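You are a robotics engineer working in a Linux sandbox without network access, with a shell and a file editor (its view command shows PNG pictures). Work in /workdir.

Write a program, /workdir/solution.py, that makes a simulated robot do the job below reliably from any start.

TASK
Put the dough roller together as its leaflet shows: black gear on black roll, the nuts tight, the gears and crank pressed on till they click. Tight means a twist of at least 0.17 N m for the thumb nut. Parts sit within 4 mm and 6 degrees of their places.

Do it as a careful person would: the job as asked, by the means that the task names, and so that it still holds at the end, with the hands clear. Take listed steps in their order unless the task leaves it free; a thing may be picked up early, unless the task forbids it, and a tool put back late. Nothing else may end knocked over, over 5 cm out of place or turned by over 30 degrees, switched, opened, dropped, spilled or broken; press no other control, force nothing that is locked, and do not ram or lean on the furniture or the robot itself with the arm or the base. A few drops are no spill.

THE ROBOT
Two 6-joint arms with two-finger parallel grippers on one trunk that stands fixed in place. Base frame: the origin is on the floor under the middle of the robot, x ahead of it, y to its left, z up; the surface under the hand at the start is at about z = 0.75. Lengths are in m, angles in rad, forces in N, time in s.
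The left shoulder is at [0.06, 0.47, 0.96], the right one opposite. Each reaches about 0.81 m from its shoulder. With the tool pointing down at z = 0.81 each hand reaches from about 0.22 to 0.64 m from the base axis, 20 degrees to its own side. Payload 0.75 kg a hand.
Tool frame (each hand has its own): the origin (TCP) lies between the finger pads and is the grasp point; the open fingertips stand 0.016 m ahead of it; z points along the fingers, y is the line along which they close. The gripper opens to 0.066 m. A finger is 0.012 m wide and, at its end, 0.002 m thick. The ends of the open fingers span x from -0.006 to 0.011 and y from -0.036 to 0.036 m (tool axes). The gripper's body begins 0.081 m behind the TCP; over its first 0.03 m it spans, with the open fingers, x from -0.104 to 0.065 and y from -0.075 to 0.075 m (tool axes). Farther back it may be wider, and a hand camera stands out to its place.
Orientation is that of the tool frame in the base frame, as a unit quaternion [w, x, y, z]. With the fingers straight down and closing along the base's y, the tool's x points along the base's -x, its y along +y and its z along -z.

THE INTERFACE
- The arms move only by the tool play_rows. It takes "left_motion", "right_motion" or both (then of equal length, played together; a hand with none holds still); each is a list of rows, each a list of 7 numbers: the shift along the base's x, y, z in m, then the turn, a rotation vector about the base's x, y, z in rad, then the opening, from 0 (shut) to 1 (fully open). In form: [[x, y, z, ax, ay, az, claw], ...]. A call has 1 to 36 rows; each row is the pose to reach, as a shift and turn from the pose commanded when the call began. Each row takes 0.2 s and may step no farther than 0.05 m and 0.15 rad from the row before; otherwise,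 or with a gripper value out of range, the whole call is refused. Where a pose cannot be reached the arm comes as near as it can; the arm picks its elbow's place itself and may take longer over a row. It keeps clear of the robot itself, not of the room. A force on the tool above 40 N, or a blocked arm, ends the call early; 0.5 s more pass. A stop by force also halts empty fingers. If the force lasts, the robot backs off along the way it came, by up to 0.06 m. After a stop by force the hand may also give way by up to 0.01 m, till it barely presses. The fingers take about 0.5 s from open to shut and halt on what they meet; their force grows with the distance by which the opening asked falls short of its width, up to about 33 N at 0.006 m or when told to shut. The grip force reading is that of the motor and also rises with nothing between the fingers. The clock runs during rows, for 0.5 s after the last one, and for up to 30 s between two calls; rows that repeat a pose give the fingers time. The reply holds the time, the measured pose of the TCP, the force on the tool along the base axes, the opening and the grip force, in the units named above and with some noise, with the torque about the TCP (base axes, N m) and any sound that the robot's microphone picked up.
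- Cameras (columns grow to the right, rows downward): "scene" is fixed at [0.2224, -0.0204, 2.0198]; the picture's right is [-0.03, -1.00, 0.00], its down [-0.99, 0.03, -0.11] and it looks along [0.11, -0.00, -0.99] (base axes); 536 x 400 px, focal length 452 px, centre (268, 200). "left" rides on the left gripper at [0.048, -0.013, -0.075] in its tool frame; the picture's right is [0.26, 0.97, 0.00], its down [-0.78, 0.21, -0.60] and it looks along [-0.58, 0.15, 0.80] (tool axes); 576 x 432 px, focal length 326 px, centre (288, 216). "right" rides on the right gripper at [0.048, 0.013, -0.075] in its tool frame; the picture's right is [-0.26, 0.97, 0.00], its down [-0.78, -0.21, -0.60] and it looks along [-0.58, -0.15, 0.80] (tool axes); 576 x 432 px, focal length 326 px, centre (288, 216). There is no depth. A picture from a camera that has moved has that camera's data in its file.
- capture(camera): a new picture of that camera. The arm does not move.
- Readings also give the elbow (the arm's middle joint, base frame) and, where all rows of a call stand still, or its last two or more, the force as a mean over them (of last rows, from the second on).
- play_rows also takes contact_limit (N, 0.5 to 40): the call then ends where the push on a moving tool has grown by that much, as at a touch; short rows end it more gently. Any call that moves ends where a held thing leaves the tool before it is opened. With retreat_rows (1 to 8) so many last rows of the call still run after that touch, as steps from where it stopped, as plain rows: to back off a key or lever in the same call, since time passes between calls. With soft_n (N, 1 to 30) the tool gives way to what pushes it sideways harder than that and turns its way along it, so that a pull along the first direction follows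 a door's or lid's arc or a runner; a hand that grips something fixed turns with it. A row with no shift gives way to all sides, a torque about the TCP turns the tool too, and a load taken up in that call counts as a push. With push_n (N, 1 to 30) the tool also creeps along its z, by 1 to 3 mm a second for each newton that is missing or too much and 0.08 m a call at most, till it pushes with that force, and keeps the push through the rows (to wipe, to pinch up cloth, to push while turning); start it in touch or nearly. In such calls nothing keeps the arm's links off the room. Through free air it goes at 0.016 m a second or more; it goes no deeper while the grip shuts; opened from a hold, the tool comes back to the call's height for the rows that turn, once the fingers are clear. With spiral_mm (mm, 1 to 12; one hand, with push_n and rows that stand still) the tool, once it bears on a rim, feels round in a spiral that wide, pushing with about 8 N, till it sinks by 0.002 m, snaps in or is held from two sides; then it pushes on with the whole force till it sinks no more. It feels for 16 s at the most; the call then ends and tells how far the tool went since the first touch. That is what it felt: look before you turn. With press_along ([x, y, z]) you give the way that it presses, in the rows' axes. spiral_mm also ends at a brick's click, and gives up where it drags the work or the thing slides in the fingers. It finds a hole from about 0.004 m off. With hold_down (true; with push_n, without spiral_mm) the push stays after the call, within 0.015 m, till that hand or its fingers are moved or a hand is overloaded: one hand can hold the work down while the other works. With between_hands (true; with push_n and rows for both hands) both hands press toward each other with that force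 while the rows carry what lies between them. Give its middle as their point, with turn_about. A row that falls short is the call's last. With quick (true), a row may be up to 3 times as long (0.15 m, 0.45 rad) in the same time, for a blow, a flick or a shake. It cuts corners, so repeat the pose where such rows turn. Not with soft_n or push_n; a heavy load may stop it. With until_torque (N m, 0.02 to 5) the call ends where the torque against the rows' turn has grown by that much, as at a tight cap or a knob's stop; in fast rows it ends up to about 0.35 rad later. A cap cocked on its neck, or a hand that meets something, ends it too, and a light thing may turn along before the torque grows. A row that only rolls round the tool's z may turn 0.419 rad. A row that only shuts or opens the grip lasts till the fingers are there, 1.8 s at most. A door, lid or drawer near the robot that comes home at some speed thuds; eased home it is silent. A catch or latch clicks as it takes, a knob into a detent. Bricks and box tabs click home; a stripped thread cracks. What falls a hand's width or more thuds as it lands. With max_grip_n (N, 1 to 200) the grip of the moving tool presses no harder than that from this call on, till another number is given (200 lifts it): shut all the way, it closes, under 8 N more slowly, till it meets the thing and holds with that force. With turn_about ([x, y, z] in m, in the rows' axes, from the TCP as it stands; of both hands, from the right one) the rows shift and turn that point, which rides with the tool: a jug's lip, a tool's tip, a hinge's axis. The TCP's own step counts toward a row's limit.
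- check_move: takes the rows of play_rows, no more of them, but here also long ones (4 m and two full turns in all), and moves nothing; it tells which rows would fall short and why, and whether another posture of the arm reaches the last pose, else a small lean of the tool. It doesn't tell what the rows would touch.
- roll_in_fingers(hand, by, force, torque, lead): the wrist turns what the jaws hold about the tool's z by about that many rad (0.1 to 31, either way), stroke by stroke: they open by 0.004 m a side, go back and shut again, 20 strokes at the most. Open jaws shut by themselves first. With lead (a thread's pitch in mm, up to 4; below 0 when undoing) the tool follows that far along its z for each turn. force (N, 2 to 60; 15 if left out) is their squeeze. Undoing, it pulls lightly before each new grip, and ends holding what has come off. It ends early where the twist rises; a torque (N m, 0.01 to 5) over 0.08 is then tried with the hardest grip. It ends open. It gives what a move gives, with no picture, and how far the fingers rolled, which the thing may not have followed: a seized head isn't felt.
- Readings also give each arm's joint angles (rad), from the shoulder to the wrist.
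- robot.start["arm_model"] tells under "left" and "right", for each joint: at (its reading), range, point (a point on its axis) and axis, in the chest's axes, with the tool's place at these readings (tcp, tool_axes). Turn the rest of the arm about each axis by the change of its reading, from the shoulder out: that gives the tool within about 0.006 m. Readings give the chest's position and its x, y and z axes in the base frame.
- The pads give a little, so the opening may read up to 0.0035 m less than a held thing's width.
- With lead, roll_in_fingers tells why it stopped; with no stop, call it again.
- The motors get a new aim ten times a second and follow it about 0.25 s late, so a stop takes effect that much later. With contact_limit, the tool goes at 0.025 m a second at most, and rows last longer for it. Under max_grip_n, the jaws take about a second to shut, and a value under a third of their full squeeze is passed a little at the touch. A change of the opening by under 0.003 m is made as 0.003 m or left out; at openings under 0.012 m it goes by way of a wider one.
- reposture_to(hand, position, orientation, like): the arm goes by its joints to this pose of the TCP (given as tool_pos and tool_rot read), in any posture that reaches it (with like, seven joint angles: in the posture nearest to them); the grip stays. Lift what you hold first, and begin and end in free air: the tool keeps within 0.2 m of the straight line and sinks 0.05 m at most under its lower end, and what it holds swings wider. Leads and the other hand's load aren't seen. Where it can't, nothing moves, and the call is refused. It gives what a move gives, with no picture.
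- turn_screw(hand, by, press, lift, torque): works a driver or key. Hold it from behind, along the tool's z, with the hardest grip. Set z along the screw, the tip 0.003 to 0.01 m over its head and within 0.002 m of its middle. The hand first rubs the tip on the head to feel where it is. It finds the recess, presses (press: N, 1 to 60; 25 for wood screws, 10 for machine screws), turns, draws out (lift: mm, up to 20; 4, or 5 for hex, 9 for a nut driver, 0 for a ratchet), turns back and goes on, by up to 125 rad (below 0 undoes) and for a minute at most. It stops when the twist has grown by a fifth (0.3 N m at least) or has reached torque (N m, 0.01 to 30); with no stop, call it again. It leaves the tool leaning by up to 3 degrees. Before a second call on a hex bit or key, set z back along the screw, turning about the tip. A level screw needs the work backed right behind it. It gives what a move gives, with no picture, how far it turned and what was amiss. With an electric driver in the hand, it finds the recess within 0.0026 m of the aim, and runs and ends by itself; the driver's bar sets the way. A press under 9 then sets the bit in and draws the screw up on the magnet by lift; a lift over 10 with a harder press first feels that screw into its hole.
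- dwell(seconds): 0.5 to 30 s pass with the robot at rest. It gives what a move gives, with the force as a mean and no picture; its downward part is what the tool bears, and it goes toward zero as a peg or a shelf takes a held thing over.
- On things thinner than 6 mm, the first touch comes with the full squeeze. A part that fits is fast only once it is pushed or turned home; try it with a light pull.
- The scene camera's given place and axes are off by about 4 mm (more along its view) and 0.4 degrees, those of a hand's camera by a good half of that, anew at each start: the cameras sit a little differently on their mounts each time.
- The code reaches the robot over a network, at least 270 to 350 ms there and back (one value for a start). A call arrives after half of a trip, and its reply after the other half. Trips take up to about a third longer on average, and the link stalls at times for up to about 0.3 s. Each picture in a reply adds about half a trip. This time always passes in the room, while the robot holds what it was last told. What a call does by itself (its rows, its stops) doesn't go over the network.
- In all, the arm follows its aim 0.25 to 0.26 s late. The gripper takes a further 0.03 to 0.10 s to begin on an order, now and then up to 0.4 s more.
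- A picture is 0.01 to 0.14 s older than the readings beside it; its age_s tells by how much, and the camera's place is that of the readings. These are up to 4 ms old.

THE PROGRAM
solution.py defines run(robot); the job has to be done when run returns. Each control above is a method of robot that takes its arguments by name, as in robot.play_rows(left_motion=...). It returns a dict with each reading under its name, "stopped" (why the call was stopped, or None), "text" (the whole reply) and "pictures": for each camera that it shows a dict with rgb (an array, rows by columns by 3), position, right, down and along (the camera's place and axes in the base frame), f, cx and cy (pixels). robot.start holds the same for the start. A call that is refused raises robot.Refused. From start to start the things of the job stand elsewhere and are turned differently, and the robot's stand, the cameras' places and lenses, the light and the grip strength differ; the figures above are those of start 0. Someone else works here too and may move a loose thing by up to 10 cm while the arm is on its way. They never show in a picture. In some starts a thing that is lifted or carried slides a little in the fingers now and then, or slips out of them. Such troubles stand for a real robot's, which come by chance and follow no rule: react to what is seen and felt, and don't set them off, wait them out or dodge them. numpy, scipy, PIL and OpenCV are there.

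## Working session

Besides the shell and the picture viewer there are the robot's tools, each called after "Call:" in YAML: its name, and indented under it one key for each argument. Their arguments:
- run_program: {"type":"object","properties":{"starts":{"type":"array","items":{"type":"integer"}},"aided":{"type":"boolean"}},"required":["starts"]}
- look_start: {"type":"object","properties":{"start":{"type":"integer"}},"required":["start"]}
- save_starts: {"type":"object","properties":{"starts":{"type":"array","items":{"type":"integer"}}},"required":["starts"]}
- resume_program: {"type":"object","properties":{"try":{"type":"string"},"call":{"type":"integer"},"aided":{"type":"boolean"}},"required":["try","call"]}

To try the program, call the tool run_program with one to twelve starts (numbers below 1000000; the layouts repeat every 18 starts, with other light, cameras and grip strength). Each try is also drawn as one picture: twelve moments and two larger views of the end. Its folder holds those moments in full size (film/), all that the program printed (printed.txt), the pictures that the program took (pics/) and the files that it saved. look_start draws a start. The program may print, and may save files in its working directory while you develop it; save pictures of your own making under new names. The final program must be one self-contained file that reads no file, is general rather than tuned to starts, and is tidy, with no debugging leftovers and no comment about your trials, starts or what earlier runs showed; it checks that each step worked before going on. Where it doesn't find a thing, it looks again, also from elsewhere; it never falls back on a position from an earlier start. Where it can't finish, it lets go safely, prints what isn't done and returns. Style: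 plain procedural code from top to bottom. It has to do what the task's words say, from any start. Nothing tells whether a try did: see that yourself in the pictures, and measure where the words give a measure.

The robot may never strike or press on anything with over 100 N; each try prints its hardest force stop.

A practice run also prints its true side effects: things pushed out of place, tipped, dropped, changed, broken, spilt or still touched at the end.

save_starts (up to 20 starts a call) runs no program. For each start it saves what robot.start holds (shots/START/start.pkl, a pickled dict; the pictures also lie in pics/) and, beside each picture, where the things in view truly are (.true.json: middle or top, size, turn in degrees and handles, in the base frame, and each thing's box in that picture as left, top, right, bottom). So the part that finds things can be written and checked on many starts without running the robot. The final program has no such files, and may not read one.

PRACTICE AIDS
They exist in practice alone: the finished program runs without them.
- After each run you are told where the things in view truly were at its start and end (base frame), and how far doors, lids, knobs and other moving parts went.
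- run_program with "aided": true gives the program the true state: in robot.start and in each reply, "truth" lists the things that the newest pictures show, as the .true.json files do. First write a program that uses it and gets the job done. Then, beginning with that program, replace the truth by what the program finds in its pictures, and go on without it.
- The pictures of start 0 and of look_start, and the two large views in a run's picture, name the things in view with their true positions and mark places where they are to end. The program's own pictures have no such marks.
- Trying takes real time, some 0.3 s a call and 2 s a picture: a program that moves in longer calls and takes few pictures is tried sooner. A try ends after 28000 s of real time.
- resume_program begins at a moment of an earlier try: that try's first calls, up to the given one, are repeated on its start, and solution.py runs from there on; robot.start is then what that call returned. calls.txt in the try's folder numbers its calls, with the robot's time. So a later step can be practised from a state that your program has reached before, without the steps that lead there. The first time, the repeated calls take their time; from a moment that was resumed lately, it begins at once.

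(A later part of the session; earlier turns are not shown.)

```bash
cd /workdir && cat src/55_clearance.py src/60_moving.py
```

```text
# ---------------------------------------------------------------- keeping clear of things

TIP = 0.0166
OPEN = 0.066
# A finger's section at some places along the tool's z: z, x from, x to, y from, y to (y counted from half the opening).
FINGER = np.array([(-81, -21, 21, 3, 24), (-58.1, -21, 21, 3, 24), (-58, -32, 28, 6, 30), (-45, -32, 28, 6, 30),
                   (-30, -20.9, 16.9, 5.4, 24.3), (16.6, -1.7, 8.1, 0, 1.64)]) * MM
BODY = np.array([[(-42, -75, -110), (25, 75, -81)], [(25, -36, -110), (66, 36, -72)], [(-104, -35, -152), (40, 35, -98)],
                 [(-34, -34, -215), (34, 34, -110)]]) * MM


def hand_points(width):
    """Points on the fingers (the first 48) and on the gripper's body, in tool axes."""
    fingers = [(x, s * (y + width / 2), row[0]) for row in FINGER[::-1] for s in (1, -1) for x in row[1:3] for y in row[3:]]
    shares = np.indices((3, 3, 2)).reshape(3, -1).T / (2, 2, 1)
    return np.vstack([fingers] + [low + shares * (high - low) for low, high in BODY])


def hand_gap(points, width):
    """About how far each point (tool axes) lies from the gripper. The body counts as a little bigger than it is."""
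    x, y, z = points[..., 0], np.abs(points[..., 1]) - width / 2, points[..., 2]
    x0, x1, y0, y1 = (np.interp(z, FINGER[:, 0], FINGER[:, k]) for k in range(1, 5))
    gap = np.maximum.reduce([0.93 * (x0 - x), 0.97 * (x - x1), y0 - y, 0.9 * (y - y1), z - TIP, FINGER[0, 0] - z])
    for low, high in BODY:
        gap = np.minimum(gap, np.maximum(low - points, points - high).max(-1) - 0.003)
    return gap


def room_gap(points):
    """How far points lie from the table, the boards, the wall, the leaflet and the robot's own platform."""
    gap = np.minimum.reduce([points[..., 2] - floor_under(points), points[..., 1] - TABLE['right'] - 0.002,
                             np.maximum(points[..., 0] - 0.182, points[..., 2] - 0.845)])
    for thing in things_named('leaflet'):
        gap = np.minimum(gap, depth_outside(thing['shape'], apply(inv(thing['T']), points).reshape(-1, 3)).reshape(gap.shape) - 0.012)
    return gap


def cloud_of(shape):
    """Points about 3 mm apart on a shape, without the flat top of a board."""
    if 'cloud' not in shape:
        points = np.vstack([shape['edge'], shape['skin']])
        points = points[points[:, 2] > {'rack board': 8.1 * MM, 'gear board': 8.1 * MM, 'frame': 11.6 * MM}.get(shape['name'], -1)]
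        shape['cloud'] = points[np.unique(np.floor(points / 0.003), axis=0, return_index=True)[1]]
    return shape['cloud']


def obstacles(*ignored):
    """Points on all things that stand or lie on the table."""
    return np.vstack([np.zeros((1, 3))] + [apply(thing['T'], cloud_of(thing['shape'])) for thing in THINGS if thing['state'] != 'held'
                                           and thing['shape']['name'] != 'leaflet' and all(thing is not other for other in ignored)])


def other_arm(arm):
    return ARMS['left' if arm['hand'] == 'right' else 'right']


def nearby(cloud, points, margin):
    return cloud[np.all((cloud > points.min(0) - margin) & (cloud < points.max(0) + margin), 1)]


def hand_room(tools, width, cloud, enough=0.03):
    """The least gap between the gripper and the things round it, at each tool pose. The fingertips may come closest."""
    placed = hand_points(width) @ np.swapaxes(tools[:, :3, :3], 1, 2) + tools[:, None, :3, 3]
    gaps = (room_gap(placed) + np.r_[[0.003] * 8, [0] * 40, [-0.004] * 72]).min(1)
    for k in range(len(tools) if len(cloud) else 0):
        gaps[k] = min(gaps[k], hand_gap(apply(inv(tools[k]), nearby(cloud, placed[k], enough)), width).min(initial=enough))
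    return gaps


def arm_room(arm, qs, alone=False):
    """The least gap between the arm's links and the room or the robot itself, at each posture."""
    balls, radii = arm_balls(arm, qs + joint_error(arm, qs))
    gaps = (room_gap(balls[:, 3:14]) - radii[3:14]).min(1)
    own = np.maximum(norm(balls[:, 13:, :2] - arm['shoulder'][:2]) - 0.11, balls[:, 13:, 2] - 1.02) - radii[13:]
    gaps = np.minimum(gaps, own.min(1))
    if not alone:
        other = other_arm(arm)
        theirs = arm_balls(other, other['q'] + joint_error(other, other['q']))[0]
        gaps = np.minimum(gaps, (norm(balls[:, :, None] - theirs) - radii - radii[:, None]).min((1, 2)))
    return gaps


def clearance(arm, qs, width, cloud):
    """The least gap at each posture between the arm, with what it holds, and all else. A load has to stay over the table."""
    qs, load = np.reshape(qs, (-1, 6)), other_arm(arm)['held']
    tools = tool_pose(arm, qs)
    if load:
        cloud = np.vstack([cloud, apply(load['T'], cloud_of(load['shape']))])
    gaps = np.minimum(hand_room(tools, width, cloud), arm_room(arm, qs))
    if arm['held']:
        shape = arm['held']['shape']
        for k, T in enumerate(tools @ arm['held']['in hand']):
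            corners = apply(T, shape['corners'])
            gaps[k] = min(gaps[k], room_gap(corners).min(), apply(T, shape['middle'])[0] - TABLE['near'] + 0.01,
                          depth_outside(shape, apply(inv(T), nearby(cloud, corners, 0.03)[::3])).min(initial=0.03))
    return gaps


def joint_line(a, b, step=0.06):
    return a + np.linspace(0, 1, int(np.abs((b - a) * (1, 1, 1, 0.6, 0.6, 0.4)).max() / step) + 2)[:, None] * (b - a)


def route(arm, goal, width):
    """Corners of a way through free air, by joints, from where the arm is to the goal; None if there is none."""
    cloud, start = obstacles(), arm['q']
    ends = clearance(arm, [start, goal], width, cloud) - 0.002

    def is_free(a, b):
        qs = joint_line(a, b)
        needed = np.minimum(0.022, np.min(ends + 0.04 * norm((qs[:, None] - [start, goal])[..., :5]), 1))
        return all(np.all(clearance(arm, qs[k::4], width, cloud) > needed[k::4]) for k in (2, 0, 1, 3) if k < len(qs))
    if is_free(start, goal):
        return [goal]
    rng = np.random.default_rng(0)
    raised = np.array([0, -1, 0.3, 0, 0.3, 0])
    for amount in (0.15, 0.3, 0.5):
        for corners in ([(start + goal) / 2 + amount * raised], [start + amount * raised, goal + amount * raised]):
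            corners = list(np.clip(corners, LOW + 0.15, HIGH - 0.08)) + [goal]
            if all(is_free(a, b) for a, b in zip([start] + corners, corners)):
                return corners
    trees = [[start]], [[goal]]
    for attempt in range(150):
        mine, theirs = trees[attempt % 2], trees[1 - attempt % 2]
        branch = mine[rng.integers(len(mine))]
        corner = np.clip(branch[-1] + rng.uniform(0, 0.4) * raised + rng.normal(0, rng.uniform(0.05, 0.5), 6), LOW + 0.15, HIGH - 0.08)
        if is_free(branch[-1], corner):
            mine.append(branch + [corner])
            for other in sorted(theirs, key=lambda b: norm(b[-1] - corner))[:2]:
                if is_free(corner, other[-1]):
                    way = mine[-1] + other[::-1]
                    return (way[::-1] if attempt % 2 else way)[1:]
    return None


# ---------------------------------------------------------------- moving the arms
# The joints sag under load and stick within a band of friction. Each move aims past its goal by both, and ends with the
# aim back in the middle of the band, so that the arm stays put. What is still missing is learnt as it goes.

SAG = np.array([0, 3.5, 2.2, 12.6, 3.9, 3.4]) * 1e-3
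BAND = np.array([2.6, 11, 4, 2.3, 2.6, 2.2]) * 1e-3
BAND_PER_LOAD = np.array([0, 1.23, 0.72, 0.6, 1.5, 0]) * 1e-3
LINK = {}
SOUNDS = []


class Setback(Exception):
    """Something did not go as planned; the step is to be tried again."""


def call(control, **arguments):
    reply = getattr(LINK['robot'], control)(**arguments)
    take_readings(reply)
    SOUNDS.extend(line for line in reply['text'].split('heard:')[1:])
    return reply


def look(camera):
    return make_view(camera, LINK['robot'].capture(camera=camera)['pictures'][camera])


def tool_of(arm):
    return tool_pose(arm, arm['q'])


def resting_aim(arm, q):
    return q - SAG * gravity_load(arm, q) + arm['trim'].mean(0)


def reposture(arm, aim):
    """Sends the arm by its joints, which also makes its commanded pose known. Returns whether it agreed to go."""
    T = chain(arm, aim)[0]
    x, y, z, w = Rotation.from_matrix(T[:3, :3]).as_quat().tolist()
    try:
        reply = call('reposture_to', hand=arm['hand'], position=T[:3, 3].tolist(), orientation=[w, x, y, z], like=np.insert(aim, 2, 0).tolist())
    except LINK['robot'].Refused:
        return False
    arm['aim'] = None if reply['stopped'] else aim
    if reply['stopped']:
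        raise Setback(f"stopped: {reply['stopped']}")
    return True


def take_aim(arm):
    """Makes sure that the arm's commanded pose is known; failing all else, it is taken to be where the arm rests."""
    if arm['aim'] is None and not reposture(arm, resting_aim(arm, arm['q'])):
        arm['aim'] = resting_aim(arm, arm['q'])


def play(aims, **options):
    """Plays lists of joint aims, one list of equal length for each hand that is to move."""
    for hand in aims:
        take_aim(ARMS[hand])
    hands = list(aims)
    both = np.stack([np.vstack([ARMS[hand]['aim'], aims[hand]]) for hand in hands], 1)
    flanges = np.stack([chain(ARMS[hand], both[:, k])[0] for k, hand in enumerate(hands)], 1)
    rows = []
    for k in range(1, len(both)):
        steps = np.array([difference(a, b) for a, b in zip(flanges[k], flanges[k - 1])])
        pieces = int(max(norm(steps[:, :3]).max() / 0.045, norm(steps[:, 3:]).max() / 0.14)) + 1
        rows += list(np.linspace(both[k - 1], both[k], pieces + 1)[1:])
    for first in range(0, len(rows), 36):
        motions = {}
        for k, hand in enumerate(hands):
            arm, part = ARMS[hand], np.array(rows[first:first + 36])[:, k]
            origin = chain(arm, arm['aim'])[0]
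            motions[hand + '_motion'] = [difference(T, origin).tolist() + [arm['claw']] for T in chain(arm, part)[0]]
            arm['aim'] = part[-1]
        reply = call('play_rows', **motions, **options)
        if reply['stopped'] or 'short' in reply['text']:
            for hand in hands:
                ARMS[hand]['aim'] = None
            break
    return reply


def friction_band(arm, q):
    return BAND + BAND_PER_LOAD * np.abs(gravity_load(arm, q))


def aims_along(arm, qs, hold=2, rest=True):
    """The aims that take the joints through these angles, and the way that each joint goes last."""
    qs = np.reshape(qs, (-1, 6))
    steps = np.diff(np.vstack([arm['q'], qs]), axis=0)
    ways = np.clip(steps * np.sqrt(len(qs)) / 0.0008, -1, 1)
    band = friction_band(arm, qs) + (arm['trim'][1] - arm['trim'][0]) / 2
    aims = resting_aim(arm, qs) + 0.9 * ways * band
    return np.vstack([aims] + [aims[-1]] * hold + [resting_aim(arm, qs[-1])] * rest), ways[-1]


def follow(arm, qs, learning=0.0, hold=2, **options):
    """Moves through some postures, one a row."""
    aims, ways = aims_along(arm, qs, hold)
    reply = play({arm['hand']: aims}, **options)
    if reply['stopped']:
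        raise Setback(f"stopped: {reply['stopped']}")
    missing = np.clip(np.reshape(qs, (-1, 6))[-1] - arm['q'], -0.008, 0.008)
    arm['trim'] = np.clip(arm['trim'] + learning * missing * np.array([np.clip(-ways, 0, 1), np.clip(ways, 0, 1)]) ** 2, -0.02, 0.02)
    return reply


def nearest_posture(arm, tool, like):
    """The posture for a tool pose. A pose that lies just too far is reached with the tool leaning a little."""
    leaning = np.r_[0, 0, 0, unit(np.cross(tool[:3, 2], tool[:3, 3] - arm['shoulder']))]
    for lean in np.arange(0, 0.12, 0.004):
        options = postures(arm, nudged(tool, lean * leaning))[0]
        distances = np.where(options[:, 2] > 0.33, np.abs(options - like).max(1), 9)
        if distances.min() < 0.9:
            return options[distances.argmin()]
    raise Setback('out of reach')


def straight(arm, tool, step, start=None):
    """Postures along the straight way to a tool pose."""
    q = arm['q'] if start is None else start
    origin = tool_pose(arm, q)
    change, qs = difference(tool, origin), []
    count = int(max(norm(change[:3]), 0.15 * norm(change[3:])) / step) + 1
    for share in np.arange(1, count + 1) / count:
        q = nearest_posture(arm, nudged(origin, change * share), q)
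        qs.append(q)
    return np.array(qs)


def miss(arm, tool):
    gap = difference(tool, tool_of(arm))
    return max(norm(gap[:3]), 0.08 * norm(gap[3:]))


def glide(arm, tool, step=0.012, within=None):
    """Moves the tool straight through free air and, if asked, corrects till it is within so much of the pose."""
    follow(arm, straight(arm, tool, step), 0.3)
    for _ in range(4):
        if within is None or miss(arm, tool) < within:
            break
        follow(arm, straight(arm, tool, step), 0.5)


def line_up(arm, tool, point, way, size, within=0.4 * MM):
    """Corrects the tool's pose so that a point riding on it lies true across the way. The light joints, which step more
    finely than the shoulder and the elbow, do it alone where they can."""
    along = np.outer(way, way)
    weights = np.block([[np.eye(3) - 0.8 * along, 0 * along], [0 * along, size * (0.35 * np.eye(3) + 0.65 * along)]])
    for attempt in range(8):
        now = tool_of(arm)
        gap = weights @ lever(now[:3, 3], point) @ difference(tool, now)
        if norm(gap) < within * (1 + 0.1 * attempt):
            break
        for joints in ([0, 3, 4, 5], range(6)):
            J, step = (weights @ jacobian(arm, arm['q'], point))[:, joints], np.zeros(6)
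            step[joints] = np.linalg.solve(J.T @ J + 1e-4 * np.eye(len(joints)), J.T @ gap)
            if norm(gap - J @ step[joints]) < 0.8 * within:
                break
        follow(arm, arm['q'] + step, 0.4)
    note('  line_up', attempt, round(norm(gap) * 1000, 2))  #dev


def run_along(arm, corners):
    """Plays a way between postures in rows, with a gentle start and end. Returns whether the arm got there."""
    qs = np.vstack([joint_line(a, b, 0.02)[1:] for a, b in zip([arm['q']] + corners, corners)])
    tools = chain(arm, np.vstack([arm['q'], qs]))[0]
    lengths = np.maximum.reduce([norm(np.diff(tools[:, :3, 3], axis=0)) / 0.036, np.abs(np.diff(np.vstack([arm['q'], qs]), axis=0)).max(1) / 0.14,
                                 np.linalg.norm(np.diff(tools[:, :3, :3], axis=0), axis=(1, 2)) / 0.18])
    progress = np.cumsum(lengths / np.clip(np.minimum(np.cumsum(lengths), np.cumsum(lengths[::-1])[::-1]) / 2 + 0.3, 0, 1))
    qs = qs[np.unique(np.r_[np.searchsorted(progress, np.arange(1, progress[-1])), len(qs) - 1])]
    stretched = np.abs(qs[:, 4]) < 0.2
    for part in np.split(np.arange(len(qs)), np.flatnonzero(np.diff(stretched)) + 1):
        last = qs[min(part[-1] + stretched[part[0]], len(qs) - 1)]
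        if not (stretched[part[0]] and reposture(arm, resting_aim(arm, last))):
            follow(arm, np.vstack([qs[part[:-1]], last]), hold=1)
        if np.abs(arm['q'] - last).max() > 0.06:
            return False
    return True


def travel(arm, goal):
    """Takes the arm through free air to a posture: in rows or, where they fall short, by its joints."""
    arm['trim'] *= 0.7
    for in_rows in (True, False):
        corners = route(arm, goal, max(arm['width'], arm['claw'] * OPEN))
        if corners is None:
            raise Setback('no free way')
        if in_rows and run_along(arm, corners):
            return
    for a, b in zip([arm['q']] + corners, corners):
        if not all(reposture(arm, resting_aim(arm, q)) for q in joint_line(a, b, 0.5)[1:]):
            raise Setback('the arm finds no way')


def spin(arm, angle, **options):
    """Rolls the tool about its own z with the last joint alone."""
    take_aim(arm)
    axis = chain(arm, arm['aim'])[0][:3, 2]
    rows = [[0, 0, 0] + (axis * a).tolist() + [arm['claw']] for a in np.linspace(0, angle, int(abs(angle) / 0.41) + 2)[1:]]
    reply = call('play_rows', **{arm['hand'] + '_motion': rows}, **options)
    arm['aim'] = None if reply['stopped'] or 'short' in reply['text'] else arm['aim'] + np.eye(6)[5] * angle * arm['side']
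    return reply


def set_fingers(arm, width, rows=1, **options):
    arm['claw'] = float(np.clip(width / OPEN, 0, 1))
    take_aim(arm)
    return play({arm['hand']: [arm['aim']] * rows}, **options)


def parking_posture(arm):
    return postures(arm, pose((0.24, -0.44 * arm['side'], 1.1), np.diag([-1.0, 1, -1])))[0, 0]


def park(arm):
    if not arm['held'] and np.abs(arm['q'] - parking_posture(arm)).max() > 0.2:
        travel(arm, parking_posture(arm))
```

```bash
cd /workdir && cat dev/hooks.py dev/full.py dev/lib.py dev/w12.py dev/sim.py dev/ed.py; ls; ls tries 2>/dev/null | tail -30
```

```text
# ======== dev hooks
import pickle, time, traceback, sys
np.set_printoptions(precision=2, suppress=True, linewidth=170)
LOGF = open('log.pkl', 'wb'); TR = open('trace.txt', 'w', buffering=1); NOW = dict(clock=0, calls=0, pics=0, read=None, truth=None)
def note(*a): print(f"[{NOW['calls']} {NOW['clock']:.0f}s cpu{time.process_time():.0f} p{NOW['pics']}]", *a, file=TR)
def keep(**d): pickle.dump(d, LOGF); LOGF.flush()
def state():
    return dict(arms={h: {k: v for k, v in a.items() if k not in ('held', 'sample view')} for h, a in ARMS.items()}, scene=SCENE_CALIBRATION.copy(), table=dict(TABLE), casts=dict(CASTS),
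                things=[dict({k: v for k, v in t.items() if k not in ('shape', 'views', 'taken from')}, name=t['shape']['name']) for t in THINGS], held={h: [t is a['held'] for t in THINGS] for h, a in ARMS.items()},
                steps=[next((k for k, t in enumerate(THINGS) if t is step['thing']), None) for step in STEPS], done=[step['done'] for step in STEPS])
class Spy:
    def __init__(s, r): s.r = r; s.Refused = r.Refused; s.start = r.start; NOW['read'] = r.start
    def __getattr__(s, name):
        def f(**kw):
            NOW['calls'] += 1
            try: r = getattr(s.r, name)(**kw)
            except s.Refused as e: NOW['calls'] -= 1; note('REFUSED', name, e, kw.get('like'), ARMS[kw['hand']]['q'] if 'hand' in kw else ''); raise
            if r.get('truth'): NOW['truth'] = r['truth']
            if name == 'capture':
                p = dict(r['pictures'][kw['camera']]); p['rgb'] = cv2.imencode('.png', p['rgb'])[1]
                keep(cam=kw['camera'], pic=p, read={k: v for k, v in NOW['read'].items() if k not in ('pictures', 'arm_model', 'truth')}, truth=r.get('truth'), state=state(), call=NOW['calls'], where=[f.name for f in traceback.extract_stack()[-7:-1]])
                NOW['pics'] += 1
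            else:
                NOW['read'] = r; NOW['clock'] = r['clock']
                extra = [l for l in r['text'].split('\n') if not l.startswith(('left_', 'right_', 'clock', 'chest', 'left joints allow', 'right joints allow', 'stops so far')) and l.strip()]
                if r['stopped'] or extra or name not in ('play_rows', 'reposture_to'): note(name, r['stopped'], ' | '.join(extra)[:400])
                NOW['extra'] = extra
            return r
        return f
def begin(robot):
    LINK['robot'] = r = Spy(robot)
    if 'BLOB' in globals():
        import base64, zlib
        s = pickle.loads(zlib.decompress(base64.b64decode(BLOB))); NOW['calls'] = s['call']; s = s['state']
        start = r.dwell(seconds=0.5); set_up_arms(dict(start, pictures={h: r.capture(camera=h)['pictures'][h] for h in ('left', 'right')}))
        SCENE_CALIBRATION[:] = s['scene']; TABLE.update(s['table']); CASTS.update(s['casts'])
        for t in s['things']: THINGS.append(dict(t, shape=KINDS[t['name']], views=[]))
        for h, a in ARMS.items():
            a.update(s['arms'][h]); a['aim'] = None
            a['held'] = next((t for t, k in zip(THINGS, s['held'][h]) if k), None)
        take_readings(start)
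        for h, a in ARMS.items():
            w = a['width']; a['width'] = OPEN; a['sample view'] = dict(look(h), image=None); a['width'] = w
        for step, k in zip(STEPS, s.get('steps', [])): step['thing'] = None if k is None else THINGS[k]
        for step, k in zip(STEPS, s.get('done', [])): step['done'] = k
    else: set_up_arms(robot.start)
def run(robot):
    begin(robot)
    try: experiment(robot)
    except BaseException: note(traceback.format_exc()); print('EXC', traceback.format_exc().split('\n')[-2][:150])
    keep(cam='state', state=state())
NAMES={'frame':'roller frame','tray':'flour catcher','guard':'finger guard','chute':'feed chute','block':'bearing block','bar':'clamp bar','cover':'gear cover','nut':'thumb nut','white gear':'white roll gear','black gear':'black roll gear','drive roll':'drive roll','idler roll':'idler roll','crank':'crank'}
TRUTH = {}; SNAPS = []
def truth_of(name, c):
    tt = [t for t in (NOW['truth'] or []) if NAMES[name] in t['name']]
    return min(tt, key=lambda t: norm(c - t['centre'])) if tt else None
def truth_error(shape, T):
    c = apply(T, shape['middle']); t = truth_of(shape['name'], c)
    return f"at {np.round(c * 1000)} up {T[2, :3]}" + (f" err {np.round((c - t['centre']) * 1000)} tilt {t.get('tilt')}" if t else '')
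def truth_seat(step):
    f = truth_of('frame', np.zeros(3)); c = apply(frame_pose() @ step['T'], KINDS[step['name']]['middle']); t = truth_of(step['name'], c)
    if not (f and t): return None
    F = pose(np.array(f['centre']) * (1, 1, 0) + 0.75 * EZ, frame_pose()[:3, :3])
    return np.round((apply(inv(F), t['centre']) - apply(step['T'], KINDS[step['name']]['middle'])) * 1000, 1), t.get('tilt'), t.get('turn')
def snap(tag, views, shape, seen, others=()):
    for view, T in zip(views, seen):
        im = (255 * (np.clip((view['image'] / 15.) ** 2 - 8, 0, 255) / 255) ** 0.8).astype(np.uint8)
        idx = edges_in_view(view, shape, T, others)[0]
        keep(cam='snap', tag=tag + ' ' + shape['name'], call=NOW['calls'], jpg=cv2.imencode('.jpg', im, [cv2.IMWRITE_JPEG_QUALITY, 88])[1], uv=project(view, apply(T, shape['edge'][idx]))[0].astype(np.float32))
def pic(tag, hand):
    v = look(hand); im = (255 * (np.clip((v['image'] / 15.) ** 2 - 8, 0, 255) / 255) ** 0.8).astype(np.uint8)
    keep(cam='snap', tag=tag, call=NOW['calls'], jpg=cv2.imencode('.jpg', im, [cv2.IMWRITE_JPEG_QUALITY, 88])[1], uv=np.zeros((0, 2))); return v
def in_frame(arm): return apply(inv(frame_pose()), tool_of(arm)[:3, 3]) * 1000
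def felt(arm): r = NOW['read']; h = arm['hand']; return f"F {r[h + '_contact_force']} T {r[h + '_torque']} w {r[h + '_gripper_width']} g {r[h + '_grasp_force']}"
def truths(name): return [(np.round(np.array(t['centre']) * 1000, 1), {k: v for k, v in t.items() if k not in ('centre', 'name', 'size', 'box', 'boxes', 'top')}) for t in NOW['truth'] or [] if NAMES[name] in t['name']]
FORCE_SECOND = []
def where(arm, T, way):
    P = tool_of(arm) @ arm['held']['in hand']; d = difference(inv(frame_pose()) @ P, inv(frame_pose()) @ T) * 1000
    return '(%.1f %.1f %.1f)' % tuple(d[:3])
def experiment(robot):
    if 'BLOB' not in globals(): get_ready()
    for name in dict.fromkeys(step['name'] for step in STEPS):
        steps = [step for step in STEPS if step['name'] == name]
        if not keep_trying(lambda: work_on([step for step in steps if not step['done']]), lambda: all(step['done'] for step in steps) or NOW['clock'] > 6500, 7 + 3 * len(steps)):
            note('GIVEN UP', name)
            if name in ('block', 'idler roll', 'drive roll', 'bar') or any(arm['held'] for arm in ARMS.values()): break
    for arm in ARMS.values(): park(arm)
    print('not done', [step['name'] for step in STEPS if not step['done']], round(NOW['clock']))
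import sys,glob,time,pickle; sys.path.insert(0,'/workdir/dev')
for f in sorted(glob.glob('/workdir/src/*.py')): exec(compile(open(f).read(),f,'exec'))
from lg import load,grid
np.set_printoptions(precision=2,suppress=True,linewidth=170)
def show(view,items,sc=1,size=None,centre=None,others=(),cols=((255,0,255),(0,255,0),(0,200,255))):
    im=np.clip((view['image']/15.)**2-8,0,255);im=(255*(im/255)**0.8).astype(np.uint8)
    im[view['free']==0]=im[view['free']==0]*[1,0.8,0.8]
    if size is None: o=np.zeros(2);size=im.shape[1::-1]
    else:
        if centre is None: centre=project(view,apply(items[0][1],items[0][0]['middle']))[0]
        o=np.array(centre)-np.array(size)/2
    im=cv2.warpAffine(im,np.array([[sc,0,-o[0]*sc],[0,sc,-o[1]*sc]]),(int(size[0]*sc),int(size[1]*sc)),flags=cv2.INTER_CUBIC)
    for it in items:
        sh,T=it[:2];idx=edges_in_view(view,sh,T,[t for t in others if t['T'] is not T])[0]
        if len(idx)==0: continue
        for p in (project(view,apply(T,sh['edge'][idx]))[0]-o)*sc: cv2.circle(im,tuple(int(x) for x in np.round(p*16)),int(8+3*min(sc,2)),cols[it[2] if len(it)>2 else 0],-1,cv2.LINE_AA,4)
    return im
def views11(n):
    L=load(f'/workdir/runs/011_start{n}/log.pkl');CASTS.clear();THINGS.clear();set_up_arms(L[0]['start']);return L
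def view_of(l):
    take_readings(l['read']);return make_view(l['cam'],l['pic'])
def calibrated(n):
    L=views11(n);c,s,T=pickle.load(open(f'/workdir/dev/cal{n}.pkl','rb'));SCENE_CALIBRATION[:]=s
    for h in c: ARMS[h]['calibration'],ARMS[h]['mount']=c[h]
    V=[view_of(l) for l in L[1:]]
    for v,l in zip(V,L[1:]): v['tag']=l['tag'];v['l']=l
    return V,T
def rect(V,T,lo,hi,z,sc=2,step=20):
    # best-view mosaic on plane z of frame T (mm); picture right=+x, up=+y
    a=np.arange(lo[0],hi[0],1/sc);b=np.arange(hi[1],lo[1],-1/sc)
    P=apply(T,np.insert(np.stack(np.meshgrid(a,b),-1),2,z,axis=2)*MM);best=np.zeros(P.shape[:2]);out=np.zeros(P.shape,np.uint8)
    for v in V:
        uv,d=project(v,P);r=v['T'][:3,3]-P;w=in_sight(v,P)*v['f']/norm(r)*unit(r)[...,2]**4
        im=pixels(v['image'],uv);out[w>best]=im[w>best];best=np.maximum(best,w)
    out=(255*(np.clip((out/15.)**2-8,0,255)/255)**0.8).astype(np.uint8)
    for x in np.arange(np.ceil(lo[0]/step)*step,hi[0],step):
        for y in np.arange(np.ceil(lo[1]/step)*step,hi[1],step): cv2.circle(out,(int((x-lo[0])*sc),int((hi[1]-y)*sc)),1,(255,0,255),-1)
        if x%(2*step)==0: cv2.putText(out,f'{x:.0f}',(int((x-lo[0])*sc)-10,out.shape[0]-3),0,0.35,(0,0,255),1,cv2.LINE_AA)
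    for y in np.arange(np.ceil(lo[1]/step)*step,hi[1],step):
        if y%(2*step)==0: cv2.putText(out,f'{y:.0f}',(1,int((hi[1]-y)*sc)+4),0,0.35,(0,0,255),1,cv2.LINE_AA)
    return out
def flat(x,y,yaw=-90,z=0.75): return pose((x,y,z),turn(EZ*np.radians(yaw)))
from sn import stream
def enter_state(l):
    s=l['state'];SCENE_CALIBRATION[:]=s['scene'];TABLE.update(s['table']);CASTS.clear();CASTS.update(s['casts']);THINGS.clear()
    for t in s['things']: THINGS.append(dict(t,shape=KINDS[t['name']],views=[]))
    for h,a in s['arms'].items():
        ARMS[h]=dict(a);ARMS[h]['held']=next((t for t,k in zip(THINGS,s['held'][h]) if k),None)
    for step,k in zip(STEPS,s.get('steps',[])): step['thing']=None if k is None else THINGS[k]
    for step,k in zip(STEPS,s.get('done',[])): step['done']=k
def view_at(l):
    enter_state(l);return make_view(l['cam'],dict(l['pic'],rgb=cv2.imdecode(l['pic']['rgb'],1)))
def note(*a): print(*a) if LOUD[0] else None
LOUD=[1]
def snap(*a): pass
def truth_error(*a): return ''
exec(open('dev/lib.py').read());LOUD[0]=0
def at(run,s,c): 
    L=[l for l in stream(run,s) if 'state' in l and l.get('call',1e9)<=c];p=[l for l in L if 'pic' in l]
    S={}
    for h in ('left','right'):
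        l=[l for l in p if l['cam']==h][2];v=view_at(l);S[h]=dict(v,image=None)
    enter_state(L[-1] if c<1e8 else stream(run,s)[-1])
    for h in S: ARMS[h]['sample view']=S[h]
def why(arm,thing):
    points=marks_of(thing);spot=points.mean(0);radius=norm(points-spot).max()
    a=viewpoints(arm,spot,(0.11+0.8*radius,0.16+1.6*radius),(32,82),-1,1600)
    c=clearance(arm,a,OPEN,obstacles()[::4]) if len(a) else np.zeros(0)
    ok=a[c>0.016]
    print(thing['shape']['name'],arm['hand'],spot,'reachable',len(a),'clear',len(ok),'routes',[route(arm,q,OPEN) is not None for q in ok[:3]],'own clearance',clearance(arm,arm['q'],OPEN,obstacles())*1000)
if __name__=='__main__':
  for s,name in ((0,'nut'),(8,'nut'),(6,'crank')):
    at(19,s,1e9);t=min([t for t in things_named(name) if t['state']=='loose'],key=lambda t:norm(middle_of(t)-(0.28,0,0.76)))
    print(s,[a['q'] for a in ARMS.values()])
    for arm in ARMS.values(): why(arm,t)
  for s,c in ((4,199),(4,780),(5,454),(6,201),(6,879)):
    at(19,s,c);arm=[a for a in ARMS.values() if a['held']][0];why(other_arm(arm),arm['held'])
# offline dry run of the top level with mocked motion: sim.py starts...
exec(open('dev/y3.py').read().split("if __name__")[0])
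NOW=dict(calls=0);OUT=[]
def keep(**k): pass
def state(): return None
def inspect(t): pass
def pin(h): return [p['point'] is h['grasp']['point'] for p in PINCHES[h['nm']]].index(True)
def lean(h): return f"{np.degrees(np.arccos(min(1,-h['tool'][2,2]))):.0f}"
def pick(t,h):
    h['nm']=t['shape']['name'];OUT.append(f"{h['nm'][:5]}.{h['arm']['hand'][0]}{pin(h)}:{lean(h)}");h['arm']['held']=t;t['grasp']=h['grasp'];t.pop('way',None)
def set_down(arm,h):
    t=arm['held'];arm['held']=None;t['T']=h['T'];OUT[-1]+=f">{lean(h)}v"
def mount(arm,h,step):
    t=arm['held'];arm['held']=None;t['T']=h['T'];OUT[-1]+=f">{lean(h)}";step['thing']=t
    if step['name']=='nut' and not is_along_stud(h['grasp']): t['started']=True;t['T']=shifted(t['T'],0.0057*EZ);t['way']=-0.029*EZ;OUT[-1]+='s'
    else: step['done']=True;t['state']='fixed';t['started']=False
def push_free(t):
    t0=time.time();b=best_stroke(t);d=difference(b['track'][-1],t['T'])
    OUT.append(f"{'PRESS' if b['back'][2]>0 else 'PUSH'}({t['shape']['name']} {(d[:2]*1000).round()} {d[5]*57:.0f}deg dbt{b['doubt']:.1f} {time.time()-t0:.0f}s)");t['T']=flatten(t['shape'],b['track'][-1])
def flatten(sh,T):
    c=apply(T,sh['corners'])
    if np.ptp(floor_under(c))==0:
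        r=sh['rests'][np.argmax(sh['rests']@T[2,:3])];T=nudged(T,np.r_[0,0,0,np.cross(T[:3,:3]@r,EZ)],apply(T,sh['middle']));c=apply(T,sh['corners']);T=shifted(T,-EZ*(c[:,2]-floor_under(c)).min())
    return settled(sh,T)
def drag(holds,place): move_frame(place);OUT.append('FRAME')
def refit_frame(): pass
def recover(): pass
def note(*a):
    if a[0]=='SETBACK': OUT.append(f'!!{a[1]}')
    if a[0]=='PLAN' and a[2]>7: OUT.append(f'${a[2]}')
def take_stock(*a): pass
def look_round(*a): return []
def dry(s,names=None):
    enter_state(ready(s,'surveyed'));OUT.clear();t0=time.time()
    for st in STEPS: st['thing']=None;st['done']=False
    for a in ARMS.values(): a['held']=None
    for t in THINGS: t.pop('setbacks',None)
    keep_trying(bring_frame_near, lambda: norm(working_place()[:3, 3] - frame_pose()[:3, 3]) < 0.009, 12)
    for name in dict.fromkeys(step['name'] for step in STEPS):
        steps=[st for st in STEPS if st['name']==name]
        if names is None or name in names:
            if not keep_trying(lambda: work_on([st for st in steps if not st['done']]), lambda: all(st['done'] for st in steps), 7+3*len(steps)): OUT.append('GIVEN UP')
        for st in steps:
            for t in [t for t in things_named(name) if t['state']=='loose'][:int(not st['done'])]: t['T']=frame_pose()@st['T'];t['state']='fixed';st['thing']=t;st['done']=True
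    print(s,f'({time.time()-t0:.0f}s)',' '.join(OUT),flush=True)
if __name__=='__main__':
    names=[a for a in sys.argv[1:] if not a.isdigit()] or None
    for s in [int(a) for a in sys.argv[1:] if a.isdigit()]: dry(s,names)
def sub(f,a,b,n=1):
    p='/workdir/'+(f if '/' in f else [x for x in __import__('glob').glob('src/'+f+'_*.py',root_dir='/workdir')][0]);s=open(p).read()
    assert s.count(a)>=1,('missing',f,a[:60]);assert n==0 or s.count(a)==n,('count',s.count(a),f,a[:60])
    open(p,'w').write(s.replace(a,b))
def fn(f,name,new):
    import re
    p='/workdir/'+(f if '/' in f else [x for x in __import__('glob').glob('src/'+f+'_*.py',root_dir='/workdir')][0]);s=open(p).read()
    m=re.search(r'^def '+name+r'\(.*?\n(?=\n\n\S|\Z)',s,re.S|re.M);assert m,name
    open(p,'w').write(s[:m.start()]+(new.strip('\n')+'\n' if new.strip() else '')+s[m.end()+(0 if new.strip() else 2):])
__pycache__
bak
build.sh
dev
list_truth.py
list_truth2.py
pics
runs
shots
solution.py
src
start0
truth.txt
```

```bash
cd /workdir && cat dev/z1.py dev/y3.py | head -80; ls runs | tail -20; for s in 18 19 20 22 23 24 25 27 28 30 31 32 35; do [ -d runs/025_start$s ] && (echo "== $s"; grep -E "stock|search" runs/025_start$s/trace.txt | awk '{ $1=$2=$3=$4=""; print}' | grep -vE " 0\.[6-9]" | cut -c1-140); done
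```

```text
# offline re-run of inspections: lists the distinct hypotheses with quality and counts
exec(open('dev/lib.py').read());LOUD[0]=0
import re
NAMES={'frame':'roller frame','tray':'flour catcher','guard':'finger guard','chute':'feed chute','block':'bearing block','bar':'clamp bar','cover':'gear cover','nut':'thumb nut','white gear':'white roll gear','black gear':'black roll gear','drive roll':'drive roll','idler roll':'idler roll','crank':'crank'}
def inspections(run,s):
    L=[l for l in stream(run,s)];pics=[l for l in L if 'pic' in l]
    for line in open(f'runs/{run:03d}_start{s}/trace.txt'):
        m=re.match(r'\[(\d+) .*?\] inspect (.*?) (\d\.\d+) at \[(.*?)\] up \[(.*?)\]',line)
        if m:
            c=int(m.group(1));ps=[l for l in pics if l['call']<=c][-3:]
            ps=[l for l in ps if 'inspect' in l['where'] and l['call']>c-9]
            yield c,m.group(2),float(m.group(3)),np.array(m.group(4).split(),float)/1000,ps
def hypotheses(views, shape, spot, reach, others, guesses=()):
    views = best_views(views, spot, shape['radius'], 4)
    if 'turned' not in shape: shape['turned'] = resting_turns(shape)
    floor = floor_under(spot[None])[0]
    guesses = list(guesses) + [T for T in rack_places(shape['name']) if norm((apply(T, shape['middle']) - spot)[:2]) < 0.05]
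    for view, count in zip(views, (4, 3)):
        eye = view['T'][:3, 3]
        for _, T in scan(view, shape, resting_poses(shape, shape['turned'], eye, spot, floor), reach, count):
            guesses.append(resting_poses(shape, T[None, :3, :3], eye, apply(T, shape['middle']), floor)[0])
    out=[]
    for T in guesses:
        f=judge(views, shape, fit(views, shape, T, belief([0.01] * 3 + [0.25] * 3), (9,6,4,3), others, 1.5), others)
        f=judge(views, shape, fit(views, shape, f['T'], belief([0.01] * 3 + [0.25] * 3), (5,4,3,2), others, 1.5), others)
        out.append(f)
    out.sort(key=lambda f:-f['quality']);res=[]
    for f in out:
        if all(mismatch(shape,f['T'],g['T'])>0.004 for g in res):res.append(f)
    return views,res
if __name__=='__main__':
  for s in sys.argv[2:]:
    for c,name,q,at,ps in inspections(int(sys.argv[1]),int(s)):
        if not ps: continue
        views=[view_at(l) for l in ps];shape=KINDS[name];thing=min(things_named(name),key=lambda t:norm(middle_of(t)-at))
        views,H=hypotheses(views,shape,middle_of(thing),0.008+0.3*shape['radius'],all_but(thing),[thing['T']])
        tt=[t for l in ps for t in (l['truth'] or []) if NAMES[name] in t['name']];t=min(tt,key=lambda t:norm(at-t['centre'])) if tt else {}
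        if len(H)>1 and H[1]['quality']>H[0]['quality']-0.15:
            print(s,c,name,'tilt',t.get('tilt'),' | '.join(f"{f['quality']:.2f} n{f['counts'].sum()} t{np.degrees(np.arccos(f['T'][2,2])):.0f} d{mismatch(shape,f['T'],H[0]['T'])*1000:.0f}" for f in H[:3]),flush=True)
exec(open('dev/lib.py').read());LOUD[0]=0
def ready(s,tag='ready'):
    for run in (21,20,19):
        try: L=[l for l in stream(run,s) if l.get('tag')==tag]
        except IndexError: continue
        if L: return L[0]
if __name__=='__main__':
  ims=[]
  for s in range(18):
    l=ready(s,'surveyed');enter_state(l);out=f'{s:2d}'
    for nm in ('guard','chute'):
        for t in things_named(nm):
            c=middle_of(t);r=c-ARMS['left']['shoulder'];x=t['T'][:3,0]
            out+=f" | {nm} {(c*1000).round()} d {norm(r[:2]):.2f} up {t['T'][2,:3].round(1)} x-to-radial {np.degrees(np.arccos(abs(unit(r[:2])@unit(x[:2])))):.0f}"
    print(out)
    im=np.full((300,420,3),255,np.uint8);f=lambda p:np.c_[(0.72-p[:,1])*300,(1.02-p[:,0])*330].astype(int)
    for t in THINGS:
        col={'guard':(0,160,255),'chute':(255,0,0),'frame':(120,120,0),'nut':(0,0,0),'block':(0,200,200),'cover':(0,0,255)}.get(t['shape']['name'],(150,150,150))
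        P=f(apply(t['T'],t['shape']['corners']));cv2.polylines(im,[cv2.convexHull(P)],True,col,1)
        if 'board' in t['shape']['name']:
            for so in t['shape']['solids'][1:]: cv2.polylines(im,[cv2.convexHull(f(apply(t['T'],so.reshape(-1,3))))],True,col,1)
    for a in ARMS.values():
        for r in (0.555,0.7): cv2.polylines(im,[f(a['shoulder'][:2]+circle(r,sides=90))],True,(200,230,200),1)
    cv2.line(im,*[tuple(int(v) for v in p) for p in f(np.array([[TABLE['near'],TABLE['right']],[TABLE['near'],TABLE['right']+1.2]]))],(0,0,0))
    cv2.putText(im,str(s),(5,20),0,0.6,(0,0,0),2);ims.append(im[20:290])
  cv2.imwrite('pics/m.png',np.vstack([np.hstack((ims+[ims[0]*0]*2)[k:k+4]) for k in range(0,20,4)]))
021_start7
021_start9
022_start12
022_start14
022_start7
023_start14
024_start14
024_start7
025_start18
025_start19
025_start20
025_start22
025_start24
025_start25
025_start27
025_start28
025_start30
025_start31
025_start32
025_start35
== 18
== 19
    stock guard 0.57 at [569. 440. 757.] up [ 0.01 -0.99 0.13] err [-3. 2. 1.] tilt 73
    stock block 0.58 at [ 763. -345. 758.] up [0.01 0.01 1. ] err [ 3. 3. -5.] tilt 0
    stock crank 0.46 at [ 699. -339. 773.] up [-0.01 -0.96 0.27]
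    stock nut 0.57 at [ 387. -321. 766.] up [-0.04 0.08 1. ] err [-1. 1. -0.] tilt 0
    search block 0.58 at [ 773. -366. 758.] up [ 0.01 -0.02 1. ] err [ 3. 4. -5.] tilt 0
== 20
    search white gear 0.56 at [ 444. -452. 766.] up [-0.97 -0.16 0.17] err [ 5. -0. -4.] tilt 180
    search white gear 0.55 at [ 491. -459. 768.] up [-0.82 0.46 0.34] err [-2. -5. -2.] tilt 180
== 22
    stock block 0.57 at [ 739. -384. 761.] up [-0.01 -0. 1. ] err [ 5. 3. -2.] tilt 0
== 24
    stock drive roll 0.58 at [375. 329. 778.] up [-0.01 0.05 1. ] err [-2. -2. -1.] tilt 90
== 25
    stock block 0.57 at [ 726. -280. 764.] up [ 0.02 -0. 1. ] err [2. 6. 1.] tilt 0
    stock white gear 0.57 at [ 447. -405. 774.] up [-0. -0.09 1. ] err [ 2. 5. -1.] tilt 90
== 27
== 28
== 30
    search idler roll 0.55 at [835. -7. 761.] up [-0.01 -0.06 1. ] err [-0. 23. -4.] tilt 90
== 31
    stock crank 0.54 at [ 695. -341. 764.] up [ 0.03 -0.98 -0.18]
== 32
    stock block 0.59 at [ 299. -160. 761.] up [-0. 0. 1.] err [-3. -2. -2.] tilt 0
    stock block 0.56 at [ 660. -295. 764.] up [0. 0. 1.] err [-3. -7. 1.] tilt 0
    stock black gear 0.58 at [ 437. -574. 774.] up [ 0. -0.02 1. ]
== 35
    stock block 0.56 at [ 356. -160. 762.] up [0.01 0.01 1. ] err [-1. 1. -1.] tilt 0
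    search guard 0.58 at [594. 34. 750.] up [ 0. -0.9 0.43] err [-2. 3. -2.] tilt 64
    search guard 0.53 at [594. 34. 754.] up [-0. -0.93 0.36] err [-3. 3. 2.] tilt 64
```

```bash
cd /workdir && for s in 18 19 20 22 23 24 25 27 28 30 31 32 35; do [ -d runs/025_start$s ] && (grep -E "(stock|search|inspect) chute" runs/025_start$s/trace.txt | sed "s/^/s$s /" | cut -c1-150); done | head -60
```

```text
s18 [59 164s cpu36 p24] stock chute 0.51 at [732. -55. 803.] up [0.   0.4  0.92] err [ 138. -293.   25.] tilt 70
s18 [1535 3418s cpu255 p322] inspect chute 0.46 at [740. -50. 789.] up [-0.    0.34  0.94] err [ 145. -287.   11.] tilt 69
s18 [1537 3424s cpu256 p323] inspect chute 0.41 at [746.  -9. 804.] up [0.11 0.38 0.92] err [ 151. -246.   26.] tilt 69
s18 [1546 3446s cpu262 p327] search chute 0.5 at [731.   9. 805.] up [0.05 0.39 0.92] err [ 136. -228.   27.] tilt 69
s18 [1552 3471s cpu263 p329] inspect chute 0.37 at [740.  29. 809.] up [0.4  0.21 0.89] err [ 145. -208.   31.] tilt 69
s18 [1554 3477s cpu263 p330] inspect chute 0.27 at [737.  28. 812.] up [0.39 0.04 0.92] err [ 142. -209.   34.] tilt 69
s18 [1581 3554s cpu266 p342] search chute 0.6 at [785. -63. 780.] up [0.15 0.89 0.43] err [ 190. -300.    2.] tilt 69
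s18 [1585 3566s cpu267 p344] inspect chute 0.37 at [784. -62. 775.] up [0.09 0.82 0.56] err [ 189. -299.   -3.] tilt 69
s18 [1587 3575s cpu267 p345] inspect chute 0.38 at [785. -63. 779.] up [0.09 0.87 0.48] err [ 190. -300.    1.] tilt 69
s18 [1615 3666s cpu270 p357] search chute 0.55 at [731. -54. 807.] up [0.   0.24 0.97] err [ 136. -291.   29.] tilt 69
s18 [1619 3678s cpu270 p359] inspect chute 0.42 at [750.  -2. 798.] up [-0.15  0.26  0.95] err [ 155. -239.   20.] tilt 69
s18 [1621 3682s cpu271 p360] inspect chute 0.4 at [751.  -0. 799.] up [0.08 0.38 0.92] err [ 156. -237.   21.] tilt 69
s18 [1625 3693s cpu275 p362] inspect chute 0.36 at [771.  55. 800.] up [ 0.6  -0.8  -0.01] err [ 176. -182.   22.] tilt 69
s18 [1627 3697s cpu276 p363] inspect chute 0.36 at [725.  37. 794.] up [0.02 0.11 0.99] err [ 130. -200.   16.] tilt 69
s18 [1636 3722s cpu284 p367] search chute 0.53 at [737. -50. 804.] up [-0.03  0.38  0.92] err [ 142. -287.   26.] tilt 69
s18 [1640 3738s cpu284 p369] inspect chute 0.34 at [766. -53. 792.] up [-0.28  0.7   0.66] err [ 171. -290.   14.] tilt 69
s18 [1642 3746s cpu285 p370] inspect chute 0.34 at [747. -67. 799.] up [-0.17  0.34  0.93] err [ 152. -304.   21.] tilt 69
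s18 [1669 3823s cpu295 p382] search chute 0.49 at [ 770. -103.  794.] up [-0.07  0.66  0.75] err [ 175. -340.   16.] tilt 69
s18 [1673 3841s cpu296 p384] inspect chute 0.46 at [809. -94. 813.] up [-0.01 -0.34  0.94] err [ 214. -331.   35.] tilt 69
s18 [1675 3846s cpu297 p385] inspect chute 0.54 at [782. -91. 798.] up [0.04 0.36 0.93] err [ 187. -328.   20.] tilt 69
s18 [1679 3858s cpu300 p387] inspect chute 0.53 at [802. -69. 799.] up [-0.24 -0.2   0.95] err [ 207. -306.   21.] tilt 69
s18 [1681 3864s cpu300 p388] inspect chute 0.44 at [784. -68. 788.] up [ 0.14  0.21 -0.97] err [ 189. -305.   10.] tilt 69
s18 [1690 3887s cpu306 p392] search chute 0.55 at [730.  49. 822.] up [-0.41 -0.09  0.91] err [ 135. -188.   44.] tilt 69
s18 [1695 3914s cpu307 p394] inspect chute 0.29 at [731.  33. 818.] up [ 0.35 -0.11  0.93] err [ 136. -204.   40.] tilt 69
s18 [1697 3919s cpu308 p395] inspect chute 0.38 at [744.  47. 806.] up [-0.05  0.19  0.98] err [ 149. -190.   28.] tilt 69
s18 [1723 3987s cpu316 p407] search chute 0.46 at [739. 173. 805.] up [ 0.26 -0.13  0.96] err [144. -64.  27.] tilt 69
s18 [1729 4019s cpu317 p409] inspect chute 0.32 at [748. 167. 801.] up [0.1  0.12 0.99] err [153. -70.  23.] tilt 69
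s18 [1731 4024s cpu318 p410] inspect chute 0.35 at [751. 169. 798.] up [0.02 0.14 0.99] err [156. -68.  20.] tilt 69
s18 [1759 4111s cpu326 p422] search chute 0.51 at [ 760. -175.  806.] up [ 0.27 -0.2   0.94] err [ 165. -412.   28.] tilt 69
s18 [1763 4127s cpu327 p424] inspect chute 0.47 at [ 794. -128.  784.] up [-0.42 -0.86  0.28] err [ 199. -365.    6.] tilt 69
s18 [1765 4134s cpu328 p425] inspect chute 0.41 at [ 794. -130.  786.] up [-0.38 -0.89  0.25] err [ 199. -367.    8.] tilt 69
s18 [1769 4150s cpu334 p427] inspect chute 0.43 at [ 772. -171.  804.] up [ 0.38 -0.07  0.92] err [ 177. -408.   26.] tilt 69
s18 [1771 4157s cpu335 p428] inspect chute 0.33 at [ 773. -171.  807.] up [ 0.4  -0.1   0.91] err [ 178. -408.   29.] tilt 69
s18 [1780 4184s cpu340 p432] search chute 0.57 at [ 767. -175.  806.] up [ 0.31 -0.06  0.95] err [ 172. -412.   28.] tilt 69
s18 [1784 4196s cpu341 p434] inspect chute 0.44 at [ 770. -172.  801.] up [0.23 0.02 0.97] err [ 175. -409.   23.] tilt 69
s18 [1786 4202s cpu342 p435] inspect chute 0.4 at [ 770. -172.  800.] up [ 0.22 -0.11  0.97] err [ 175. -409.   22.] tilt 69
s18 [1814 4287s cpu352 p447] search chute 0.48 at [721.  37. 794.] up [-0.13 -0.12  0.98] err [ 126. -200.   16.] tilt 69
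s18 [1819 4312s cpu353 p449] inspect chute 0.32 at [733.  43. 807.] up [0.24 0.48 0.84] err [ 138. -194.   29.] tilt 69
s18 [1821 4317s cpu354 p450] inspect chute 0.32 at [772.  21. 791.] up [0.23 0.81 0.54] err [ 177. -216.   13.] tilt 69
s18 [1849 4404s cpu364 p462] search chute 0.44 at [738. -53. 798.] up [-0.06  0.21  0.98] err [ 143. -290.   20.] tilt 69
s18 [1853 4422s cpu365 p464] inspect chute 0.36 at [745. -52. 796.] up [-0.17 -0.12  0.98] err [ 150. -289.   18.] tilt 69
s18 [1855 4428s cpu366 p465] inspect chute 0.34 at [756. -47. 791.] up [-0.14  0.65  0.75] err [ 161. -284.   13.] tilt 69
s18 [1884 4519s cpu375 p477] search chute 0.71 at [590. 238. 779.] up [ 0.24 -0.9   0.36] err [-5.  1.  1.] tilt 69
s18 [1889 4542s cpu376 p479] inspect chute 0.67 at [590. 239. 779.] up [ 0.23 -0.91  0.36] err [-5.  2.  1.] tilt 69
s19 [62 164s cpu34 p24] stock chute 0.71 at [660. 423. 785.] up [-0.08 -0.78  0.62] err [-3.  3.  0.] tilt 53
s19 [1424 3167s cpu214 p289] inspect chute 0.62 at [693. 398. 777.] up [ 0.15 -0.85  0.51] err [-1.  3. -2.] tilt 61
s19 [1450 3225s cpu218 p295] inspect chute 0.73 at [561. 136. 763.] up [-0.01 -0.93  0.38] err [-0.  2. -2.] tilt 68
s19 [1478 3294s cpu221 p303] inspect chute 0.75 at [560. 130. 764.] up [-0.   -0.92  0.38] err [-2.  3. -1.] tilt 68
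s20 [62 175s cpu27 p24] stock chute 0.55 at [ 739. -624.  798.] up [ 0.08 -0.3   0.95] err [ 176. -955.   -5.] tilt 1
s20 [1482 3338s cpu364 p300] inspect chute 0.34 at [ 733. -638.  800.] up [0.12 0.05 0.99] err [  197. -1011.    -4.] tilt 0
s20 [1484 3342s cpu365 p301] inspect chute 0.27 at [ 733. -637.  801.] up [0.07 0.05 1.  ] err [  197. -1010.    -3.] tilt 0
s20 [1492 3354s cpu368 p305] search chute 0.25 at [ 416. -564.  801.] up [ 0.07 -0.36  0.93] err [-120. -937.   -3.] tilt 0
s20 [1496 3365s cpu369 p307] inspect chute 0.38 at [ 694. -641.  804.] up [ 0.27 -0.07  0.96] err [  158. -1014.    -0.] tilt 0
s20 [1498 3371s cpu370 p308] inspect chute 0.26 at [ 738. -642.  795.] up [0.01 0.09 1.  ] err [  202. -1015.    -9.] tilt 0
s20 [1526 3461s cpu373 p320] search chute 0.87 at [541. 372. 803.] up [0.01 0.03 1.  ] err [ 5. -1. -1.] tilt 0
s20 [1531 3483s cpu374 p322] inspect chute 0.76 at [541. 372. 803.] up [0.01 0.02 1.  ] err [ 5. -1. -1.] tilt 0
s20 [1554 3539s cpu377 p329] inspect chute 0.52 at [552. 124. 781.] up [-0.04  0.79  0.62] err [ 1. -2.  1.] tilt 51
s20 [1556 3543s cpu378 p330] inspect chute 0.47 at [551. 124. 780.] up [-0.03  0.79  0.62] err [-0. -2. -0.] tilt 51
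s22 [65 199s cpu29 p24] stock chute 0.7 at [608. 284. 774.] up [ 0.12 -0.9   0.42] err [ 1.  2. -0.] tilt 65
s22 [1450 3200s cpu146 p258] inspect chute 0.64 at [609. 285. 773.] up [ 0.11 -0.9   0.42] err [ 2.  3. -1.] tilt 65
```

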